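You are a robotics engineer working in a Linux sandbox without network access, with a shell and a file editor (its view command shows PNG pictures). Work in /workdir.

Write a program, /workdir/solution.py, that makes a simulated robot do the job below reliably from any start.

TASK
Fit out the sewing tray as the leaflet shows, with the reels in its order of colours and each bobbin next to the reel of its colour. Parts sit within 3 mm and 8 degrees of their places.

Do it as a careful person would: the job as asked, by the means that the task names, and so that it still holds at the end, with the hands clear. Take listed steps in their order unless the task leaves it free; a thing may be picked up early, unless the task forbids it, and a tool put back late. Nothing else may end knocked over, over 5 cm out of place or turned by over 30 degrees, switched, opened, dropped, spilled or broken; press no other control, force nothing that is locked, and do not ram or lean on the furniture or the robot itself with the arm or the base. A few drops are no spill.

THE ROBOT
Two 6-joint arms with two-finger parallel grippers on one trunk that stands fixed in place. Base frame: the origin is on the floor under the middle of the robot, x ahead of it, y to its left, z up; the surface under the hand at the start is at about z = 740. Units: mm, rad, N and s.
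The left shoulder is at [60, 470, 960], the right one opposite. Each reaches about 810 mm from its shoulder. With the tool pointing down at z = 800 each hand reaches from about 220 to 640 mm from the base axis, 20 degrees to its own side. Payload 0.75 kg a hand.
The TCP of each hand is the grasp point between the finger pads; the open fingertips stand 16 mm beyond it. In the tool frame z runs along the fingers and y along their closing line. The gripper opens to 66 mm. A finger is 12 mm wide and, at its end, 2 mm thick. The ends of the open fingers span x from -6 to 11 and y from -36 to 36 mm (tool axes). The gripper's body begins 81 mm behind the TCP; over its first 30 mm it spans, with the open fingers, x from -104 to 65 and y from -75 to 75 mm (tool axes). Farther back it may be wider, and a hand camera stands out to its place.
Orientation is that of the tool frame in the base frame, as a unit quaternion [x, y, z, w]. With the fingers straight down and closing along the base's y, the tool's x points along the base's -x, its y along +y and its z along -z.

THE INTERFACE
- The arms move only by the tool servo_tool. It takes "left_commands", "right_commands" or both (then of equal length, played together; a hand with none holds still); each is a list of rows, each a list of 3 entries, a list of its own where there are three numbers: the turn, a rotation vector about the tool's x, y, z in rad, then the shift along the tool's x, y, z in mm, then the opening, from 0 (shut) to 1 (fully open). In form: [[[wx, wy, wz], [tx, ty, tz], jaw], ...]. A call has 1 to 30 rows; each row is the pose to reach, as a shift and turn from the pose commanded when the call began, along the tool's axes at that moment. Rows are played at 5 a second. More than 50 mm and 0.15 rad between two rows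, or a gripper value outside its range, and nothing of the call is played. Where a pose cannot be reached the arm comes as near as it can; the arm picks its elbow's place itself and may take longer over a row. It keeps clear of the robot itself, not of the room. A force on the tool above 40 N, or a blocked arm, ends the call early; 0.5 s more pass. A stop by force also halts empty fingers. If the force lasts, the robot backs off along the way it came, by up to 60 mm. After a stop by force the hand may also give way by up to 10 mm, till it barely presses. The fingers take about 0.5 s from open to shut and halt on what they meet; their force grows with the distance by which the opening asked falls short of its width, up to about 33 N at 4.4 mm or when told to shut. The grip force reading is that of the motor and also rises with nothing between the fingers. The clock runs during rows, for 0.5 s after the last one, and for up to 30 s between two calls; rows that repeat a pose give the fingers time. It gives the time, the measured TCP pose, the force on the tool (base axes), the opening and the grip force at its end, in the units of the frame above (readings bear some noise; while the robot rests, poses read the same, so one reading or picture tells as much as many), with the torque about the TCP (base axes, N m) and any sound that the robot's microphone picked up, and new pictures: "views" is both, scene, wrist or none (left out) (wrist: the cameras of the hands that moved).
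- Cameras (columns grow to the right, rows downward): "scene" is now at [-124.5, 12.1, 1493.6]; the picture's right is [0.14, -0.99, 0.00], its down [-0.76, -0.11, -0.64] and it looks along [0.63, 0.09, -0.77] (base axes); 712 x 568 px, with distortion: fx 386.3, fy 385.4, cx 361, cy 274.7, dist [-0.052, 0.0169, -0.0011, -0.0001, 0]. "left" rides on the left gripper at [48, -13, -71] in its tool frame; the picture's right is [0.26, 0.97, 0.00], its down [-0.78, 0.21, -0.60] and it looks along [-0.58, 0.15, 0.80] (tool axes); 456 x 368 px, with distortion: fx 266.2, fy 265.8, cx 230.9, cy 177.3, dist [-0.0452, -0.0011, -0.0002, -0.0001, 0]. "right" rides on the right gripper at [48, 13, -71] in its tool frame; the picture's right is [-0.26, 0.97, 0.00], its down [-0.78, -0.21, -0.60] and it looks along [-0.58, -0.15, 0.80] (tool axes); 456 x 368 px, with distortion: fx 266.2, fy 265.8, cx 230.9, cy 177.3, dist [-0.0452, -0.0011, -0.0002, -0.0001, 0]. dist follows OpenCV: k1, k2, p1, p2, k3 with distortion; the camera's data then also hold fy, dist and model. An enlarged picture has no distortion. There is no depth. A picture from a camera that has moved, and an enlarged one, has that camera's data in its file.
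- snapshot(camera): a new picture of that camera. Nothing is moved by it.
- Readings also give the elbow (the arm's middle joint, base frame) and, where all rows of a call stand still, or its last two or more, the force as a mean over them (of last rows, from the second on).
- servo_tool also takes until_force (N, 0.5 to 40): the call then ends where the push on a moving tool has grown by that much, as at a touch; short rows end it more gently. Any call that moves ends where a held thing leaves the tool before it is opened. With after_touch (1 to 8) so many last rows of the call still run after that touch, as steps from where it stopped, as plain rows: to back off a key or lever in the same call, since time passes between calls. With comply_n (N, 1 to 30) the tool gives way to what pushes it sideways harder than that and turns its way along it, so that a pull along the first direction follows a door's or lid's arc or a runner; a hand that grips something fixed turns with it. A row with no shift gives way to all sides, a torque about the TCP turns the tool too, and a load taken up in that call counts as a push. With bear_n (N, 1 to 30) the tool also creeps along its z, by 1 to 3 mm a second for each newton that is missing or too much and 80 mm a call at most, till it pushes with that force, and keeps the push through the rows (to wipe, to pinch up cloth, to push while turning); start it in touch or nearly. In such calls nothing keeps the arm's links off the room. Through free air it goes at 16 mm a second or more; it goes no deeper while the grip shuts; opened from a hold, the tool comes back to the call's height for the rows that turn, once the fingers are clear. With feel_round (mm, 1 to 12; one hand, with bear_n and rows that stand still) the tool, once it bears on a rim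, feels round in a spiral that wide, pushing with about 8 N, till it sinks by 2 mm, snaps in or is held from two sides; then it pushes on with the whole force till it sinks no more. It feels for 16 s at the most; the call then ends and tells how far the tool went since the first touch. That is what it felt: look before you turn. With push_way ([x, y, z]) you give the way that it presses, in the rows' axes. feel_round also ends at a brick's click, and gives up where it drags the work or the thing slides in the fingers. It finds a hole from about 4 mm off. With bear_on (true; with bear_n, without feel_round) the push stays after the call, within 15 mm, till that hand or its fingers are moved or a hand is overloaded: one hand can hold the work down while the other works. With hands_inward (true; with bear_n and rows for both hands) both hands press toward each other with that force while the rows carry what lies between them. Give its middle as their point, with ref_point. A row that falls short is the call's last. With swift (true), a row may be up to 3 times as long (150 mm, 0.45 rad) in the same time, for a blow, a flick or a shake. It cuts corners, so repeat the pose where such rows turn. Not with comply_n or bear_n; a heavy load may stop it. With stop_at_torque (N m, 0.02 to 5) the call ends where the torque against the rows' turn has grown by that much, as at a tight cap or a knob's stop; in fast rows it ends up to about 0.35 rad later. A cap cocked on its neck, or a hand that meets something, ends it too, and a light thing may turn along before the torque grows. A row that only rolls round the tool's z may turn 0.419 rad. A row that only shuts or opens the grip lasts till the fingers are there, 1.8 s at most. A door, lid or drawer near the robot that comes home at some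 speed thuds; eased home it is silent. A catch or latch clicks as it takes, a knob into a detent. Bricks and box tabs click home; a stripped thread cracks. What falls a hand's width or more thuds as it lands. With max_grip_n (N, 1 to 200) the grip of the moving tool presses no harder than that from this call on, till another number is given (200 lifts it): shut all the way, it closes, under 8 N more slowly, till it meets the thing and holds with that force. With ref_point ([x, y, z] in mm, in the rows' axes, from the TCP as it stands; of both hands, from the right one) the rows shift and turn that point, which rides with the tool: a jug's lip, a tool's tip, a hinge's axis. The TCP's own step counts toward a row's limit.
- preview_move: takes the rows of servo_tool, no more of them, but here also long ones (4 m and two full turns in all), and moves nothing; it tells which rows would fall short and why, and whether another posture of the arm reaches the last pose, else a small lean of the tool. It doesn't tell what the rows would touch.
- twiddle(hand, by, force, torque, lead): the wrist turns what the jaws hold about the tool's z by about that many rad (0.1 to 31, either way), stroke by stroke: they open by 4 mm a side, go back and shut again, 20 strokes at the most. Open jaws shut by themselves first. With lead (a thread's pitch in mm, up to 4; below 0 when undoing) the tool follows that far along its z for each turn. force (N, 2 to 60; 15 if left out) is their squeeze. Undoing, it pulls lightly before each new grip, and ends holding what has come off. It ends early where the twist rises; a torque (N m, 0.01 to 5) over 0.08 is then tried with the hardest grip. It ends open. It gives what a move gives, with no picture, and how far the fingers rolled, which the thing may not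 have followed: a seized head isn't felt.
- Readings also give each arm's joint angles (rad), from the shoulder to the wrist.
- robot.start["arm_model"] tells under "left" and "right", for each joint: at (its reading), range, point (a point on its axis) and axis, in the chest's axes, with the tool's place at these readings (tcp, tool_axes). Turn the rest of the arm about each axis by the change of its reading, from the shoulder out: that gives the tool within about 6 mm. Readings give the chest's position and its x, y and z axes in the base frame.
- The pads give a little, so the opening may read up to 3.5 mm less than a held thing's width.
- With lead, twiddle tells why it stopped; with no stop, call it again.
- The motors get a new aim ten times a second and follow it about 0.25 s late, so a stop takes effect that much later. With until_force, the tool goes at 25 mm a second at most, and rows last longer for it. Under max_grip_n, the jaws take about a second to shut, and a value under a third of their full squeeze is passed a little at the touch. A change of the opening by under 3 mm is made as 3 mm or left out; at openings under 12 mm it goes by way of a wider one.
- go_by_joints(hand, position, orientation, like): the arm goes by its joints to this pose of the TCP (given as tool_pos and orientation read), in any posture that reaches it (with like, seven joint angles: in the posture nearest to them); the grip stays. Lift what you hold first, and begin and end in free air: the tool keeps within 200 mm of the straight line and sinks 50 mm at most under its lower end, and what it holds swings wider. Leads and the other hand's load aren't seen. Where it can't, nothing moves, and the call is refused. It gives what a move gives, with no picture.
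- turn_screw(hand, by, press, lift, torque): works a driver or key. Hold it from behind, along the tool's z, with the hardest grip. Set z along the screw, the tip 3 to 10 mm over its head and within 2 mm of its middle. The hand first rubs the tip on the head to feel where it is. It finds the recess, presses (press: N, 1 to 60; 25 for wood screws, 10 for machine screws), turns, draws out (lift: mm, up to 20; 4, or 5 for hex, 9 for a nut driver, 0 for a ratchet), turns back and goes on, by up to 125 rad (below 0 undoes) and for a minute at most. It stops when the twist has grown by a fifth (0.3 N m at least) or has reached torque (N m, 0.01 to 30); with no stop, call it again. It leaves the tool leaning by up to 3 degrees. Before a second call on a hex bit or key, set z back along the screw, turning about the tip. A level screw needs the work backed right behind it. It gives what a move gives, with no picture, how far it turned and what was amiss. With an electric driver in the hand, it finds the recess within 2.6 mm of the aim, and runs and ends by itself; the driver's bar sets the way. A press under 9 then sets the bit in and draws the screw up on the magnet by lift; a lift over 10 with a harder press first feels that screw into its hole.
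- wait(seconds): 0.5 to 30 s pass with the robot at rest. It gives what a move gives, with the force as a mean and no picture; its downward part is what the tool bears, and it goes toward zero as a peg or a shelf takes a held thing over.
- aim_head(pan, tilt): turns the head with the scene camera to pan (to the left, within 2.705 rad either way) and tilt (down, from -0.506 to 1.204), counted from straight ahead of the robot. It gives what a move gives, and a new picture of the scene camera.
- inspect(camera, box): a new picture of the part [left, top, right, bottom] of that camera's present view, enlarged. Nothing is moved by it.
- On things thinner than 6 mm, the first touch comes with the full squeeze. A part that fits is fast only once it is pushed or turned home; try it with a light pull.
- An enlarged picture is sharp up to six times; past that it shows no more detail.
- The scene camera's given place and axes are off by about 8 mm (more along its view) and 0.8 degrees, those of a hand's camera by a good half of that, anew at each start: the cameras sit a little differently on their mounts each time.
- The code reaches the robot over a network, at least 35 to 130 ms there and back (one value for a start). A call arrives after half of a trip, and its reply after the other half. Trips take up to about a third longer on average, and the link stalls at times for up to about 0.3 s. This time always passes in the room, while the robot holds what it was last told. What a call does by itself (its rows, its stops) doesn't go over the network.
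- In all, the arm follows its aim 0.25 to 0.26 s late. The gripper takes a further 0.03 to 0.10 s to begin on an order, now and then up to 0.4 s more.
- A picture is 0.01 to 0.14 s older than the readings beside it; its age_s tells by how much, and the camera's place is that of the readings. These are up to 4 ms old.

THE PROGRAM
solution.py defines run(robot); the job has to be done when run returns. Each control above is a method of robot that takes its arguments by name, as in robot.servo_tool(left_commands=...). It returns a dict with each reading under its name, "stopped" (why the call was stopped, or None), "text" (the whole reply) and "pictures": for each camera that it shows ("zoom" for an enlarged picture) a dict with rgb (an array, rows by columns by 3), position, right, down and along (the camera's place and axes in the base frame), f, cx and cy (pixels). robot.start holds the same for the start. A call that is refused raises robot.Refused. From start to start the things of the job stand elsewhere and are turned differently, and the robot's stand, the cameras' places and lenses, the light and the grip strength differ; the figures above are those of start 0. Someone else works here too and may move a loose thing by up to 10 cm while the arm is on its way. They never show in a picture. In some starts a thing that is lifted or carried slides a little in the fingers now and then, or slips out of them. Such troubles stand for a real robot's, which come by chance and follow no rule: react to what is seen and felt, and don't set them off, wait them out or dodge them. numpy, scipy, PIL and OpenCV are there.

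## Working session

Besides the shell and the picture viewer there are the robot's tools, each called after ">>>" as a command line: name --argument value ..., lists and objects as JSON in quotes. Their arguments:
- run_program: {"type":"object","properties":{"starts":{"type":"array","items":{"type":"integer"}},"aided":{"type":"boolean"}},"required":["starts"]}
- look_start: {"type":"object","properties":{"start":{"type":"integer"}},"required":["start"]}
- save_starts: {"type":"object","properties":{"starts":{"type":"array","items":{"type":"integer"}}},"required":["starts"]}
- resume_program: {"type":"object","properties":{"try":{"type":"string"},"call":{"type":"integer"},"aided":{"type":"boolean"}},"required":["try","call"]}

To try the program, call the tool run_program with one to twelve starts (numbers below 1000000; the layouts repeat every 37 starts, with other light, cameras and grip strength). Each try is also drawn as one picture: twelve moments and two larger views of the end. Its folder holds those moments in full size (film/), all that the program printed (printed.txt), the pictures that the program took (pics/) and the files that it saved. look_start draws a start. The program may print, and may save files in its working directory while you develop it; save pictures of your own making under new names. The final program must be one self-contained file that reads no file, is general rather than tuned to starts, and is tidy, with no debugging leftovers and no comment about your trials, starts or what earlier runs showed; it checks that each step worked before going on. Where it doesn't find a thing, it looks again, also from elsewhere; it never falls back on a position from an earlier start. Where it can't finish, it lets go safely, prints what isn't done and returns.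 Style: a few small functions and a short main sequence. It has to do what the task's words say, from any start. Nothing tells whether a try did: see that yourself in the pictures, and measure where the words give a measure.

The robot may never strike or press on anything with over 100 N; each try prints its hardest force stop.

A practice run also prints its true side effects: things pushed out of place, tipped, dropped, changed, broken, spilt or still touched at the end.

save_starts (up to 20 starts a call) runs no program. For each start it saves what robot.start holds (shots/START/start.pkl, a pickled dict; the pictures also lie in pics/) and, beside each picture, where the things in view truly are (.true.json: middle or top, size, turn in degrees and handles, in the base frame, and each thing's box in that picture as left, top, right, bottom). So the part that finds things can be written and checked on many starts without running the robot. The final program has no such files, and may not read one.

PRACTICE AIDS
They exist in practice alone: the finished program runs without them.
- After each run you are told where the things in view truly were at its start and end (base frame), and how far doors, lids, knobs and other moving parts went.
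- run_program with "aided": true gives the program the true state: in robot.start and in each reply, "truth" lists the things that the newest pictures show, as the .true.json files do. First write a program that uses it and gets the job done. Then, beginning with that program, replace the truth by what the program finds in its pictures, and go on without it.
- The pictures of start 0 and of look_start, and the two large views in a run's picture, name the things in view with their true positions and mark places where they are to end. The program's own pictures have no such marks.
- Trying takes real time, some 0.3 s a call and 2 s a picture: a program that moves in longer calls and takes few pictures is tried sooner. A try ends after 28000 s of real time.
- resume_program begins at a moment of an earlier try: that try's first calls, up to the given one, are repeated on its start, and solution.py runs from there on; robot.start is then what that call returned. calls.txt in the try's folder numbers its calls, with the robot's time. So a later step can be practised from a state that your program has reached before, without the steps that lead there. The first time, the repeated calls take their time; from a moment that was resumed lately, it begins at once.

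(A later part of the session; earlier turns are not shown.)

```bash
cd /workdir && cat src/70_planning.py src/50_finding.py
```

```text
# ---------------------------------------------------------------- choosing hand, grip and way

HOVER = 82.0
TILTS = np.radians([-40, -35, -30, -25, -20, -10, 0, 10, 20, 25, 30, 35, 40, 45, 50, 55, 60])
NEAR_SPOTS = [(330, y) for y in (-170, 0, 170)]
FAR_SPOTS = [(330, -330), (330, 330)] + [(x, y) for x in (460, 590) for y in (-390, -260, -130, 0, 130, 260, 390)]
TUCKED = np.array([0, 0, 1.7, 0, 1.2, 0])


def gripper_points(opening):
    """Points on the gripper's outside, and the room that each needs."""
    levels = [np.ravel([z, *xs, *ys]) for z, xs, ys in FINGER[::-1]]
    points = []
    for z in (16.7, 13, 9, 5, 0, -6, -13, -21, -30, -42, -55, -68):
        _, x0, x1, y0, y1 = (np.interp(z, [level[0] for level in levels], column) for column in np.transpose(levels))
        outline = [(x, y1) for x in np.linspace(x0, x1, 4)] + [(x0, y0), (x1, y0)]
        points += [(x, sign * (opening / 2 + y), z) for x, y in outline for sign in (-1, 1)]
    blocks = (((-32, 32), (-75, 75), (-81, -81)), ((-104, -40), (-22, 22), (-125, -90)), ((40, 65), (-28, 28), (-81, -81)),
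              ((57, 57), (-28, 28), (-66, -66)), ((-30, 30), (-30, 30), (-170, -170)))
    body = [point for block in blocks
            for point in itertools.product(*(np.linspace(a, b, int((b - a) / 20 + 1.9)) for a, b in block))]
    return np.array(points + body), np.r_[np.zeros(len(points)), np.full(len(body), 6.0)]


def gaps_at(tools, points, needs, bodies):
    """The least clearance of the points at each pose of the tool."""
    gaps = [(clearance(points @ some[:, :3, :3].transpose(0, 2, 1) + some[:, None, :3, 3], bodies) - needs).min(1)
            for some in np.array_split(tools, len(tools) // 1000 + 1)]
    return np.concatenate(gaps)


def grips_of(part):
    """The tool's poses in the part's frame at which it may be held, and how little each is liked."""
    closings = {ROUND: [0], 1: [0, np.pi] if part.width < 30 else np.arange(4) * np.pi / 2}.get(part.sides, [0, np.pi])
    grips, costs = [], []
    for offset, closing, tilt in itertools.product(part.offsets, closings, TILTS):
        level = part.level + 5.7 * np.cos(tilt) + 5 * abs(np.sin(tilt))
        grips.append(pose((offset, 0, level), (0, 0, closing)) @ pose(turn=(0, np.pi - tilt, 0)) @ pose(-PAD))
        costs.append(1.5 * (tilt + 0.05) ** 2 + (offset / 50) ** 2)
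    for grip in part.tried:
        costs += 1.5 * np.exp(-norm(((grips - grip)[:, :3] * (3, 3, 3, 0.05)).reshape(-1, 12), axis=1) ** 2)
    alone = Body(part.name, part.solids, upright(0, 0, 2 * TABLE))
    clear = gaps_at(alone.pose @ grips, *gripper_points(OPEN), [alone]) > 1
    return np.array(grips)[clear], np.array(costs)[clear]


def opening_for(part, gap):
    return min(max(part.width + 2 * gap, 14), OPEN)


def best_opening(table, part, tool):
    """The opening that leaves the fingers most room on both sides."""
    def room(opening):
        outside = gaps_at(tool[None], *gripper_points(opening), table.others(part))[0]
        return round(min(outside, (opening - part.width) / 2), 1)
    return max((opening_for(part, gap) for gap in (7, 6, 5, 4, 3, 2)), key=room)


def lift_for(part, at):
    """How far a part at this pose is lifted to be carried."""
    return max(TABLE + HOVER - apply(at, list(itertools.product(*zip(part.low, part.high))))[:, 2].min(), 40)


def ratings(hand, part, at, grips, gap, bodies, slack=0.0):
    """For each grip the cost of holding the part at this pose, and the tool's pose that it is for."""
    tools = part.twins(at)[:, None] @ grips
    room = np.minimum(joint_room(hand.joints(tools)), joint_room(hand.joints(raised(tools, lift_for(part, at)))))
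    room += 0.03 * slack
    fine, costs = room > 0, np.full(room.shape, np.inf)
    gaps = gaps_at(tools[fine], *gripper_points(opening_for(part, gap)), bodies) + slack
    costs[fine] = np.where(gaps > 0.5, 0.03 / (room[fine] + 0.015) + 3 / gaps.clip(0.1), np.inf)
    best = costs.argmin(0), np.arange(len(grips))
    return costs[best], tools[best]


def free_spots(table, part, anchors):
    """Poses on the bare table, near some anchors, at which a part may be set down for a new grip."""
    spots = np.array(list(itertools.product(range(290, 680, 30), range(-450, 451, 30), [TABLE + 10])), float)
    outline = part.low + (part.high - part.low) * np.array(list(itertools.product(np.linspace(0, 1, 9), (0, 1), [0])))
    headings = yaws(1) if part.sides == ROUND else yaws(12 // part.sides, 2 * np.pi / part.sides)
    bodies, found = table.others(part), []
    openness = 0.2 * clearance(spots + 50 * UP, bodies, 60)
    for heading in headings:
        room = clearance(spots[:, None] + apply(heading, outline) + 10 * UP, bodies).min(1)
        merits = [room + openness - 0.05 * norm(spots[:, :2] - anchor, axis=1) for anchor in anchors]
        found += [upright(*spots[i, :2]) @ heading for i in np.unique(np.argmax(merits, 1)) if room[i] > 14]
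    return found


def plan(hands, table, part):
    """The next leg on a part's way: a hand, the tool's pose in the part's frame, and a spot if not the seat."""
    (grips, dislike), bodies = grips_of(part), table.others(part)

    def rated(at, gap):
        costs, tools = zip(*(ratings(hand, part, at, grips, gap, bodies) for hand in hands))
        return np.array(costs) + dislike / 2, np.array(tools)

    (start, tools), end = rated(part.pose, 4.5), rated(part.goal(), 2)[0]
    spots, stops, togo, bother = [], [], np.array([end]), 4.5 if part.long else 1.5
    for enough, anchors in ((3.5 + bother, NEAR_SPOTS), (9 + bother, FAR_SPOTS)):
        if (start + togo).min() > enough and np.isfinite(start.min() + end.min()):
            spots += free_spots(table, part, anchors)
            stops += [rated(spot, 4.5)[0] for spot in spots[len(stops):]]
            for _ in range(3):
                togo = np.array([end] + [stop + bother + (stop + togo.min(0)).min() for stop in stops])
    costs = start + togo
    if np.isinf(costs.min()):
        raise Trouble('no grip reaches it')
    s, h, g = np.unravel_index(costs.argmin(), costs.shape)
    return hands[h], inverse(part.pose) @ tools[h, g], spots[s - 1] if s else None


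def next_part(hands, table):
    """Of the parts that are due in the earliest step the first, or one whose seat the others would shut in."""
    def urgency(part):
        bodies = table.others(part) + [Body(other.name, other.solids, other.goal()) for other in due if other is not part]
        cost = min(ratings(hand, part, part.goal(), grips_of(part)[0], 2, bodies)[0].min() for hand in hands)
        return part.failures < 2, max(cost, 2.5)

    due = next(filter(None, ([part for part in step if part.due()] for step in table.steps)), [])
    return max(due, key=urgency, default=None)


def gaps_along(hand, table, postures):
    """The clearance of the hand, with what it holds, in each of these postures."""
    points, needs = gripper_points(max(hand.opening, hand.width))
    if hand.held:
        load = apply(inverse(hand.grip()), hand.held.outline())
        points, needs = np.r_[points, load], np.r_[needs, np.zeros(len(load))]
    bodies = [body for body in table.bodies if not body.rides_on(hand.view)] + [TRUNK]
    return gaps_at(np.array([hand.tool(q) for q in postures]), points, needs, bodies)


def way_to(hand, table, q):
    """Postures from the present one to another, drawn in toward the shoulder as far as the things need."""
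    share = np.linspace(0, 1, int(np.abs(q - hand.q).max() / 0.07) + 3)[:, None]
    line, found = hand.q + share * (q - hand.q), []
    for tuck in (0, 0.1, 0.2, 0.35, 0.5, 0.75, 1):
        way = line + tuck * np.sin(np.pi * share).clip(0) ** 0.7 * (TUCKED - line) * (0, 1, 1, 1, 1, 0)
        gaps = gaps_along(hand, table, way)
        found.append((gaps.min(), way[1:]))
        if gaps.min() > min(gaps[0], gaps[-1]) - 1:
            break
    return max(found, key=lambda f: f[0])[1]


def descent_to(hand, table, tool):
    """The shortest straight descent to a pose that a slanting run-up can lead to without touching anything."""
    for height in range(0, 60, 6):
        descent = hand.plumb(tool, height, 0)
        gaps = gaps_along(hand, table, descent[0] - np.outer((0, 0.12, 0.25, 0.4, 0.6, 0.8, 1), RUN_UP))
        if gaps.min() > min(gaps[0], 3.5) - 0.2 and gaps[-3:].min() > 5:
            break
    return descent


def vantage(hand, table, tool, lift):
    """A posture over a pose of the tool from which the camera sees what the fingers hold there."""
    back = -1.3 * lift * tool[:3, 2] * (1, 1, 0) * (tool[2, 0] < 0)
    for share in (1, 0.6, 0.3):
        q = hand.joints(pose(share * back) @ raised(tool, lift))
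        if joint_room(q) > 0 and gaps_along(hand, table, [q])[0] > 12:
            return q
    return hand.postures(raised(tool, lift))
# ---------------------------------------------------------------- finding things with the head camera

def panorama(robot, pan, tilt, f=1250):
    """One sharp picture of the table, joined from enlarged pieces of the head camera's view."""
    whole = View(robot.aim_head(pan=pan, tilt=tilt)['pictures']['scene'])
    view, piece = copy.copy(whole), whole.size * whole.f / f - 4
    view.f, view.size, view.middle = f, whole.size * (3, 2), whole.size * (1.5, 1) - (0, 0.03 * f)

    def warped(image, source, flags=cv2.INTER_LINEAR):
        zoom = f / source.f
        return cv2.warpAffine(image, np.c_[np.eye(2) * zoom, view.middle - zoom * source.middle],
                              tuple(map(int, view.size)), flags=flags)

    coarse = warped(whole.rgb, whole)
    view.rgb = coarse.copy()
    for place in itertools.product((-1, 0, 1), (-0.5, 0.5)):
        centre = whole.middle + piece * place + (0, 0.03 * whole.f)
        frame = [int(edge) for edge in np.r_[centre - piece / 2 - 2, centre + piece / 2 + 3]]
        tile = View(robot.inspect(camera='scene', box=frame)['pictures']['zoom'])
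        inside = warped(np.ones(tile.rgb.shape[:2], np.float32), tile) > 0.999
        sharp = warped(tile.rgb, tile)[inside]
        view.rgb[inside] = sharp * coarse[inside].mean(0, float) / sharp.mean(0, float)
    return view


def shrunk(view, factor):
    small = copy.copy(view)
    small.size, small.f, small.middle = view.size // factor, view.f / factor, (view.middle + 0.5) / factor - 0.5
    width, height = small.size
    small.rgb = cv2.resize(view.rgb[:height * factor, :width * factor], (width, height), interpolation=cv2.INTER_AREA)
    small.kept = {}
    return small


def window_of(view, bodies):
    """The corners of the part of the picture that the bodies can cover."""
    pixels = view.project(np.concatenate([body.corners() for body in bodies]))
    return np.floor(pixels.min(0)).astype(int), np.ceil(pixels.max(0)).astype(int) + 1


def sketch(view, bodies, low, high):
    """The tones that the model has in a part of the picture, and which body is seen there."""
    grid = np.stack(np.meshgrid(*map(np.arange, low, high)), -1)
    _, colour, which = cast(view, grid.reshape(-1, 2), bodies)
    return view.expects(colour).reshape(*grid.shape[:2], 3), which.reshape(grid.shape[:2])


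def cut(image, low, high):
    """A part of an image; what lies outside it is zero."""
    shift = np.array([[1, 0, -low[0]], [0, 1, -low[1]]], float)
    return cv2.warpAffine(image, shift, tuple(map(int, high - low)), flags=cv2.INTER_NEAREST)


def turned(T, angle, about):
    """A pose turned about the vertical through a point."""
    return pose(about, (0, 0, angle)) @ pose(-np.asarray(about)) @ T


def on_table(body, shift, turn):
    """The stiffness of a body that can only slide and turn about the vertical."""
    axes = np.kron(np.eye(2), body.pose[:3, :3])
    return axes.T @ stiffness((shift, shift, 0), (0, 0, turn)) @ axes


class Finder:
    """Explains a picture of the whole table thing by thing. A group is a body and what rides on it."""

    def __init__(self, view):
        self.view, self.known = view, []
        grid = np.stack(np.meshgrid(np.linspace(270, 700, 30), np.linspace(-500, 500, 60), TABLE), -1)
        view.gain = np.median(sample(view.rgb, view.project(grid[:, :, 0])), (0, 1)) / COLOURS['table']
        self.levels = {factor: shrunk(view, factor) for factor in (2, 4, 8)}
        self.seen = {factor: tones(level.rgb / view.gain) for factor, level in self.levels.items()}
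        self.unexplained = {factor: dot(seen, seen) for factor, seen in self.seen.items()}

    def keep_to_table(self):
        """Takes all that lies beyond the table's edges as explained."""
        bare = cv2.erode((norm(self.seen[8], axis=2) < 0.2).astype(np.uint8), np.ones((3, 3)))
        patches = cv2.findContours(bare, cv2.RETR_EXTERNAL, cv2.CHAIN_APPROX_SIMPLE)[0]
        outline = np.concatenate([patch for patch in patches if cv2.contourArea(patch) > 1500])
        top = cv2.fillConvexPoly(np.zeros(bare.shape, np.float32), cv2.convexHull(outline), 1)
        for image in self.unexplained.values():
            image *= cv2.resize(top, image.shape[::-1])

    def accept(self, group):
        self.known += group
        for (factor, level), body in itertools.product(self.levels.items(), group):
            low, high = (corner.clip(0, level.size) for corner in window_of(level, [body]))
            if (high > low).all():
                expected, _ = sketch(level, self.known, low, high)
                window = np.s_[low[1]:high[1], low[0]:high[0]]
                left = self.seen[factor][window] - expected
                self.unexplained[factor][window] = np.minimum(self.unexplained[factor][window], dot(left, left))

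    def guesses(self, group, rests, spots):
        """The poses near some spots at which the group's colours would explain most, best first."""
        body, found = group[0], []
        factor = 8 if body.reach > 60 else 4 if body.reach > 20 else 2
        level = self.levels[factor]
        for spot, rest in itertools.product(spots, rests):
            body.pose = upright(*spot) @ rest
            centre, (low, high) = body.centre(), window_of(level, group)
            around = level.project(centre + 70 * np.array([(1, 1, 0), (-1, 1, 0), (1, -1, 0), (-1, -1, 0)]))
            reach = np.abs(around - level.project(centre)).max(0).astype(int)
            there, free = (cut(image[factor], low - reach, high + reach) for image in (self.seen, self.unexplained))
            if (free > 0.1).sum() < 0.08 * np.prod(high - low):
                continue
            expected, which = sketch(level, group, low, high)
            mask, energy = (which >= 0).astype(np.float32), (expected ** 2).sum() + 1e-6
            misfit = (cv2.matchTemplate(dot(there, there), mask, cv2.TM_CCORR) + energy
                      - 2 * cv2.matchTemplate(there, expected, cv2.TM_CCORR))
            score = (np.minimum(cv2.matchTemplate(free, mask, cv2.TM_CCORR), energy) - misfit) / energy
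            shift = np.unravel_index(score.argmax(), score.shape)[::-1] - reach
            found.append((score.max(), pose(level.on_level(level.project(centre) + shift, centre[2]) - centre) @ body.pose))
        chosen = []
        for score, at in sorted(found, key=lambda f: -f[0]):
            if score > -0.1 and sum(norm(apply(at, body.middle) - apply(c, body.middle)) < 15 for c in chosen) < 2:
                chosen.append(at)
        return chosen

    def likeness(self, group, others):
        """How well the colours fit where the group stands, from 0 to 1."""
        factor = 4 if group[0].reach > 60 else 2
        low, high = window_of(self.levels[factor], group)
        expected, which = sketch(self.levels[factor], group + others, low, high)
        own = (which >= 0) & (which < len(group))
        off = (cut(self.seen[factor], low, high) - expected)[own]
        return max(0, 1 - (off ** 2).sum() / ((expected[own] ** 2).sum() + 1e-6)) * own.any()

    def settle(self, group, at):
        """Fits the group near a guess; gives its merit and pose."""
        body, scene = group[0], group + self.known
        body.pose = at
        search(self.levels[2], [body], scene, 7, mover=body)
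        centre = body.centre()
        body.pose = pose(self.view.on_level(self.view.project(centre), apply(at, body.middle)[2]) - centre) @ body.pose
        radii = (10, 6, 4, 3) if body.reach > 35 else (5, 3)
        result = fit(self.view, [body], scene, [FAST, on_table(body, 12, 0.1)], radii)
        return result.support[0] * np.sqrt(self.likeness(group, self.known)), body.pose

    def merit(self, body, scene, freedom):
        """How well a body is seen where it is thought to be."""
        known = body.local
        support = fit(self.view, [body], scene, [FAST, freedom], (3, 2.5)).support[0]
        merit, body.local = support * np.sqrt(self.likeness([body], [b for b in scene if b is not body])), known
        return merit

    def find(self, group, rests, spots, turns=1, enough=0.6):
        """Searches the table for a group, trying so many turns of each guess; gives the best merit and pose."""
        best = 0, None
        for guess in self.guesses(group, rests, spots)[:8]:
            centre = apply(guess, group[0].middle)
            tries = [self.settle(group, turned(guess, 2 * np.pi * i / turns, centre)) for i in range(turns)]
            best = max([best] + tries, key=lambda f: f[0])
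            if best[0] > enough:
                break
        return best

    def place(self, group, rests, spots, turns=1, enough=0.6):
        """Finds a group and takes it as explained."""
        merit, at = self.find(group, rests, spots, turns, enough)
        if merit < 0.5 * enough:
            raise Trouble(f'the {group[0].name} is not to be seen')
        group[0].pose = at
        self.accept(group)
```

```bash
cd /workdir && cat src/10_geometry.py src/20_solids.py src/25_parts.py
```

```text
"""Fits out the sewing tray as its leaflet shows.

The head camera finds the parts, a planner chooses hand and grip for each, and the hand's camera
guides every grip and every insertion by fitting solid models to the edges in its pictures.
Units: mm, rad, N. A pose is a 4 x 4 matrix; a twist is a shift followed by a rotation vector.
"""
import copy
import itertools
from dataclasses import dataclass

import cv2
import numpy as np
from scipy.spatial import ConvexHull
from scipy.spatial.transform import Rotation

TABLE = 740.0
UP = np.array([0.0, 0.0, 1.0])
norm = np.linalg.norm


class Trouble(Exception):
    """A step did not work out."""


# ---------------------------------------------------------------- poses

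def pose(shift=(0, 0, 0), turn=(0, 0, 0)):
    T = np.eye(4)
    T[:3, :3] = cv2.Rodrigues(np.array(turn, float))[0]
    T[:3, 3] = shift
    return T


def upright(x, y, z=TABLE, yaw=0.0):
    return pose((x, y, z), (0, 0, yaw))


def inverse(T):
    out = np.eye(4)
    out[:3, :3] = T[:3, :3].T
    out[:3, 3] = -T[:3, :3].T @ T[:3, 3]
    return out


def apply(T, points):
    return np.asarray(points, float) @ T[:3, :3].T + T[:3, 3]


def twist(T):
    return np.concatenate([T[:3, 3], Rotation.from_matrix(T[:3, :3]).as_rotvec()])


def stepped(T, step):
    return T @ pose(step[:3], step[3:])


def raised(T, height):
    return pose((0, 0, height)) @ T


def yaw_of(T):
    return np.arctan2(T[1, 0], T[0, 0])


def wrap(angle):
    return (angle + np.pi) % (2 * np.pi) - np.pi


def unit(v):
    return v / (norm(v, axis=-1, keepdims=True) + 1e-12)


# ---------------------------------------------------------------- solids

class Hull:
    """A convex solid with flat faces."""

    def __init__(self, corners, colour):
        self.corners, self.colour = np.array(corners, float), colour
        planes = np.unique(ConvexHull(self.corners).equations.round(6), axis=0)
        self.normals, self.offsets = planes[:, :3], planes[:, 3]
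        self.low, self.high = self.corners.min(0), self.corners.max(0)
        on = np.abs(self.corners @ self.normals.T + self.offsets) < 1e-3
        pairs = itertools.combinations(range(len(on)), 2)
        self.lines = [self.corners[[i, j]] for i, j in pairs if (on[i] & on[j]).sum() >= 2]

    def hit(self, eye, rays):
        """Distance along each ray (inf for a miss), the normal there and a number for the face."""
        slope = rays @ self.normals.T
        slope[slope == 0] = 1e-12
        t = -(self.normals @ eye + self.offsets) / slope
        entries = np.where(slope < 0, t, -np.inf)
        face = entries.argmax(1)
        entry = entries.max(1)
        inside = (entry < np.where(slope > 0, t, np.inf).min(1)) & (entry > 0)
        return np.where(inside, entry, np.inf), self.normals[face], face

    def edges(self, eye, spacing):
        return [line_points(a, b, spacing) for a, b in self.lines]

    def distance(self, points):
        outside = np.maximum(np.maximum(self.low - points, points - self.high), 0)
        planes = (points @ self.normals.T + self.offsets).max(1)
        return np.where(planes > 0, np.maximum(planes, norm(outside, axis=1)), planes)


class Round:
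    """An upright cylinder or cone."""

    def __init__(self, radius, z0, z1, colour, at=(0, 0), top_radius=None):
        self.at, self.z0, self.z1, self.colour = np.array(at, float), z0, z1, colour
        self.r0, self.r1 = radius, radius if top_radius is None else top_radius
        self.taper = (self.r1 - self.r0) / (z1 - z0)
        widest = max(self.r0, self.r1)
        self.low, self.high = np.r_[self.at - widest, z0], np.r_[self.at + widest, z1]

    def hit(self, eye, rays):
        o, d, dz = eye[:2] - self.at, rays[:, :2], rays[:, 2] + 1e-12
        r = self.r0 + self.taper * (eye[2] - self.z0)
        a = (d * d).sum(1) - (self.taper * dz) ** 2 + 1e-12
        b = d @ o - r * self.taper * dz
        root = b * b - a * (o @ o - r * r)
        t = (-b - np.sqrt(np.maximum(root, 0))) / a
        z = eye[2] + t * dz
        t = np.where((root > 0) & (z > self.z0) & (z < self.z1) & (t > 0), t, np.inf)
        out = unit(o + np.minimum(t, 1e6)[:, None] * d)
        normals = unit(np.c_[out, np.full(len(t), -self.taper)])
        level, radius, sign = (self.z1, self.r1, 1) if eye[2] > self.z1 else (self.z0, self.r0, -1)
        t_end = (level - eye[2]) / dz
        end = (t_end > 0) & (t_end < t) & (norm(o + t_end[:, None] * d, axis=1) < radius)
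        normals[end] = sign * UP
        return np.where(end, t_end, t), normals, end.astype(int)

    def edges(self, eye, spacing):
        found = []
        for z, r in ((self.z0, self.r0), (self.z1, self.r1)):
            a = np.linspace(0, 2 * np.pi, int(np.clip(2 * np.pi * r / spacing, 12, 48)), endpoint=False)
            ring = np.c_[np.cos(a), np.sin(a), 0 * a]
            found.append((np.r_[self.at, z] + r * ring, np.cross(UP, ring)))
        o = eye[:2] - self.at
        cosine = (self.r0 + self.taper * (eye[2] - self.z0)) / (norm(o) + 1e-9)
        if abs(cosine) < 1 and self.z1 - self.z0 > 1:
            for a in np.arctan2(o[1], o[0]) + np.arccos(cosine) * np.array([-1, 1]):
                out = np.array([np.cos(a), np.sin(a)])
                found.append(line_points(np.r_[self.at + self.r0 * out, self.z0],
                                         np.r_[self.at + self.r1 * out, self.z1], spacing))
        return found

    def distance(self, points):
        z = points[:, 2]
        side = norm(points[:, :2] - self.at, axis=1) - self.r0 - self.taper * (z.clip(self.z0, self.z1) - self.z0)
        end = np.maximum(self.z0 - z, z - self.z1)
        return np.hypot(np.maximum(side, 0), np.maximum(end, 0)) + np.minimum(np.maximum(side, end), 0)


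class Soft(Round):
    """A slice of a smooth dome, with no change of shade to the next."""

    def hit(self, eye, rays):
        t, normals, face = super().hit(eye, rays)
        return t, 0 * normals + 0.6 * UP, face


def box(xs, ys, zs, colour):
    return Hull(list(itertools.product(xs, ys, zs)), colour)


def disc(radius, z, colour, at=(0, 0), layer=1):
    """A round mark or the mouth of a hole on a top face."""
    return Round(radius, z - 0.01, z + 0.01 * layer, colour, at)


def line_points(a, b, spacing):
    count = max(1, int(norm(b - a) / spacing + 0.5))
    share = (np.arange(count) + 0.5) / count
    return a + share[:, None] * (b - a), np.tile(unit(b - a), (count, 1))


def rays_near(low, high, eye, rays):
    """Which rays pass through a bounding box."""
    t0, t1 = (low - eye) / (rays + 1e-12), (high - eye) / (rays + 1e-12)
    leave = np.maximum(t0, t1).min(1)
    return np.flatnonzero((np.minimum(t0, t1).max(1) <= leave + 1e-6) & (leave > 0))


class Body:
    """Solids that move together. A body that rides on a carrier moves with that."""

    lost = False

    def __init__(self, name, solids, at=None):
        self.name, self.solids, self.carrier, self.local = name, solids, None, at
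        self.low = np.min([s.low for s in solids], 0)
        self.high = np.max([s.high for s in solids], 0)
        self.middle, self.reach = (self.low + self.high) / 2, norm(self.high - self.low) / 2

    @property
    def pose(self):
        return self.carrier.pose @ self.local if self.carrier else self.local

    @pose.setter
    def pose(self, at):
        self.local = inverse(self.carrier.pose) @ at if self.carrier else at

    def ride(self, carrier):
        at, self.carrier = self.pose, carrier
        self.pose = at

    def rides_on(self, other):
        return self.carrier is other or isinstance(self.carrier, Body) and self.carrier.rides_on(other)

    def centre(self):
        return apply(self.pose, self.middle)

    def corners(self):
        return apply(self.pose, list(itertools.product(*zip(self.low, self.high))))

    def outline(self):
        """Points along all edges, in the body's frame."""
        return np.concatenate([points for solid in self.solids for points, _ in solid.edges(1e4 * UP, 9)])


def clearance(points, bodies, far=20):
    """How far each point is from the table and the bodies, exact up to the given distance."""
    flat = points.reshape(-1, 3)
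    gaps = np.minimum(flat[:, 2] - TABLE, far)
    for body in bodies:
        corners = body.corners()
        near = np.flatnonzero(flat[:, 2] < corners[:, 2].max() + far)
        near = near[((flat[near] > corners.min(0) - far) & (flat[near] < corners.max(0) + far)).all(1)]
        local = apply(inverse(body.pose), flat[near])
        for solid in body.solids if len(near) else ():
            gaps[near] = np.minimum(gaps[near], solid.distance(local))
    return gaps.reshape(points.shape[:-1])
# ---------------------------------------------------------------- the things of the job

COLOURS = {name: np.array(rgb, float) for name, rgb in dict(
    table=(110, 130, 140), tray=(150, 114, 72), felt=(62, 79, 69), wood=(180, 160, 116), ply=(197, 188, 145),
    walnut=(80, 60, 46), steel=(135, 140, 128), brass=(122, 108, 52), hole=(40, 32, 22), paper=(245, 253, 245),
    red=(152, 52, 51), blue=(52, 80, 142), yellow=(190, 165, 49), green=(62, 120, 62), purple=(96, 67, 120),
    pink=(200, 128, 155), white=(200, 207, 195), teal=(68, 114, 145), plush=(160, 95, 97),
    tape=(180, 183, 140), finger=(35, 35, 35)).items()}
THREADS = ('red', 'blue', 'yellow', 'green', 'purple')
COLOURS.update({'dark ' + thread: 0.35 * COLOURS[thread] for thread in THREADS})
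FLOOR, RIM, PITCH, ROW, SLOTS = 7.4, 31.0, 34.0, 30.0, (27.5, 87.5)
BLOCK_HOLE, BLOCK_PEG = (11.0, 11.0), (-12.0, -12.0)
ROUND = 24


def between_slots(half, slots):
    """The stretches from -half to half that are left by slots of 6 mm."""
    return np.reshape([-half, *(s + d for s in slots for d in (-3, 3)), half], (-1, 2))


def tray_solids():
    """x runs toward the square cells, y toward the row of pegs."""
    solids = [box((-154, 154), (-66.5, 66.5), (0, FLOOR - 0.02), 'tray'),
              box((-145, 145), (-57.5, 57.5), (FLOOR - 0.02, FLOOR), 'felt')]
    for k in (-1, 1):
        walls = ((-154, 154), (57.5 * k, 66.5 * k)), ((145 * k, 154 * k), (-57.5, 57.5))
        slots = [((x - 3, x + 3), (57.48 * k, 61.5 * k)) for x in SLOTS] + [((144.98 * k, 149 * k), (-3, 3))]
        solids += [box(xs, ys, (FLOOR, RIM - 0.04), 'tray') for xs, ys in walls]
        solids += [box(xs, ys, (FLOOR, RIM - 0.02), 'walnut') for xs, ys in slots]
    return (solids + [Round(2.65, FLOOR, 42, 'wood', (PITCH * i - 128, ROW)) for i in range(5)]
            + [Round(3, FLOOR, 18.4, 'wood', (x, -ROW)) for x in (-111, -9)])


def divider_solids(half, notches, whole, notched):
    return ([box((-half, half), (-2.5, 2.5), whole, 'ply')]
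            + [box(xs, (-2.5, 2.5), notched, 'ply') for xs in between_slots(half, notches)])


def rack_solids():
    return ([box((-45, 45), (-52, 52), (0, 5), 'walnut')]
            + [box((-45, 45), ys, (5, 12.1), 'walnut') for ys in between_slots(52, (-40, 0, 40))])


def leaflet_solids():
    """The board stands in the y-z plane, with its print toward -x; of that, the tray as seen from above."""
    return [box((0, 3), (-210, 210), (0, 300), 'paper'), box((-0.02, 0), (-197, -58), (14, 74), 'tray'),
            box((-0.04, 0), (-193, -62), (18, 70), 'felt')]


class Part(Body):
    """A thing with a seat on a base, which can be taken after some other parts are seated.

    width is what the fingers span, level how high their tips are, and offsets where along x they may hold.
    entry is the height over its seat at which it first meets something, play its freedom there.
    sides is the number of turns about z that leave it alike, turns how many are tried to find it.
    """

    def __init__(self, name, solids, base, seat, width, level, entry, play=0.5, sides=ROUND, offsets=(0,),
                 after=(), turns=1, squeeze=200):
        super().__init__(name, solids)
        self.base, self.seat, self.width, self.level = base, seat, width, level
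        self.entry, self.play, self.sides, self.offsets = entry, play, sides, offsets
        self.after, self.turns, self.squeeze, self.long = after, turns, squeeze, self.reach > 60
        self.tolerance, self.failures, self.tried = 0.55 if width < 10 else 0.85, 0, []

    def twins(self, at):
        """The poses that look the same as this one."""
        return at @ np.array([pose(turn=(0, 0, 2 * np.pi * i / self.sides)) for i in range(self.sides)])

    def headings(self):
        """Turns about the vertical that are close enough together to find the part by."""
        return yaws(*{ROUND: (1,), 2: (12,)}.get(self.sides, (36, 2 * np.pi) if self.long else (4, np.pi / 2)))

    def lose(self):
        """Takes the part out of the scene till it is found again."""
        self.carrier, self.local, self.lost = None, upright(0, 0, 0), True

    def goal(self):
        return self.base.pose @ self.seat

    def due(self):
        """Whether the part is still to be seated, and can be."""
        return self.failures < 6 and not (self.lost or self.seated()) and all(part.seated() for part in self.after)

    def seated(self):
        misses = norm(apply(self.pose, np.eye(4, 3) * 12) - [apply(at, np.eye(4, 3) * 12) for at in self.twins(self.goal())], axis=2)
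        return self.carrier is self.base and misses[:, 3].min() < 2.1 and misses.max(1).min() < 3.8


def make_dividers(tray):
    long = Part('long divider', divider_solids(148.5, SLOTS, (0, 11.5), (11.5, 24)), tray, upright(0, 0, FLOOR),
                width=5, level=11, entry=24, sides=1, offsets=(0, -25, -50, 50, -75, 70, -105, 105))
    return [long] + [Part('short divider', divider_solids(61, [0], (12.5, 24), (0, 12.5)), tray,
                          upright(x, 0, FLOOR, np.pi / 2), width=5, level=12, entry=24, sides=2,
                          offsets=(-19, 19, -32, 32), after=[long]) for x in SLOTS]


def make_reel(thread, tray, place):
    solids = [Round(13.4, 0, 3.2, 'wood'), Round(12.76, 3.2, 38.8, thread), Round(13.4, 38.8, 42, 'wood'),
              disc(10.9, 42, thread), disc(4.8, 42, 'wood', layer=2), disc(3, 42, 'hole', layer=3)]
    return Part(thread + ' reel', solids, tray, upright(PITCH * place - 128, ROW, FLOOR), width=26.8, level=28, entry=35)


def make_rail(tray):
    solids = [box((-81, 81), (-13, 13), (0, 33), 'wood')] + [Round(2.3, 33, 43, 'steel', (PITCH * i, 0)) for i in range(-2, 3)]
    return Part('rail', solids, tray, upright(-60, -ROW, FLOOR), width=26, level=20, entry=11.4, sides=2,
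                offsets=(0, -17, 17, -34, 34, -51, 51, -68, 68))


def make_bobbin(thread, rail, place):
    return Part(thread + ' bobbin', [Round(10.1, 0, 12, thread), disc(3, 12, 'dark ' + thread)], rail.base,
                upright(PITCH * place - 128, -ROW, FLOOR + 33), width=20.2, level=3, entry=10, after=[rail])


def make_tubs(tray, dividers):
    """The three round things that stand loose in cells."""
    ribbon = [Round(23, 0, 2, 'white'), Round(21.4, 2, 40.5, 'pink'), Round(23, 40.5, 42.5, 'white'),
              disc(15.9, 42.5, 'pink'), disc(5, 42.5, 'white', layer=2)]
    canister = [Round(22.7, 0, 3.8, 'steel'), Round(22.7, 3.8, 35.8, 'teal'), Round(22.7, 35.8, 48.5, 'steel'),
                disc(19, 48.5, 'teal')]
    pins = [disc(1.55, 50.7, 'paper', (10 * np.cos(a), 10 * np.sin(a))) for a in np.arange(6) * np.pi / 3]
    pincushion = [Round(23, 0, 35, 'walnut'), Soft(20.5, 35, 42, 'plush', top_radius=21),
                  Soft(21, 42, 48, 'plush', top_radius=15.5), Soft(15.5, 48, 50.5, 'plush', top_radius=11)] + pins
    loose = dict(entry=24, play=4, after=dividers)
    return [Part('pincushion', pincushion, tray, upright(57.5, ROW, FLOOR), width=46, level=27, turns=5, **loose),
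            Part('canister', canister, tray, upright(117.5, ROW, FLOOR), width=45.4, level=33, **loose),
            Part('ribbon', ribbon, tray, upright(57.5, -ROW, FLOOR), width=45, level=29, squeeze=12, **loose)]


def make_stand(tray, dividers):
    """The block and the two things that it holds."""
    solids = [box((-26.3, 26.3), (-26.3, 26.3), (0, 35.6), 'walnut'), disc(8.6, 35.6, 'hole', BLOCK_HOLE),
              Round(5.4, 35.6, 47.7, 'wood', BLOCK_PEG)]
    block = Part('block', solids, tray, upright(117.5, -ROW, FLOOR), width=52.6, level=26.5, entry=24, play=1.2,
                 sides=1, after=dividers, turns=4)
    thimble = [Round(9.5, 0, 1.7, 'brass'), Round(8.6, 1.7, 19, 'brass', top_radius=7.1),
               Round(7.1, 19, 21, 'brass', top_radius=6)]
    case = [Round(7.9, 0, 46, 'wood'), Round(7.9, 46, 51, 'teal'), Round(7.9, 51, 58.6, 'wood')]
    return [block, Part('thimble', thimble, block, upright(*BLOCK_PEG, 35.6), width=16.4, level=6, entry=12, after=[block]),
            Part('needle case', case, block, upright(*BLOCK_HOLE, 15.6), width=15.8, level=44, entry=20, after=[block])]


def make_steps(tray, order):
    """The parts of each of the leaflet's steps, for this order of the threads."""
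    dividers, rail = make_dividers(tray), make_rail(tray)
    stand = make_stand(tray, dividers)
    return [dividers[:1], dividers[1:], [make_reel(thread, tray, i) for i, thread in enumerate(order)], [rail],
            [make_bobbin(thread, rail, i) for i, thread in enumerate(order)], make_tubs(tray, dividers), stand[:1], stand[1:]]
```

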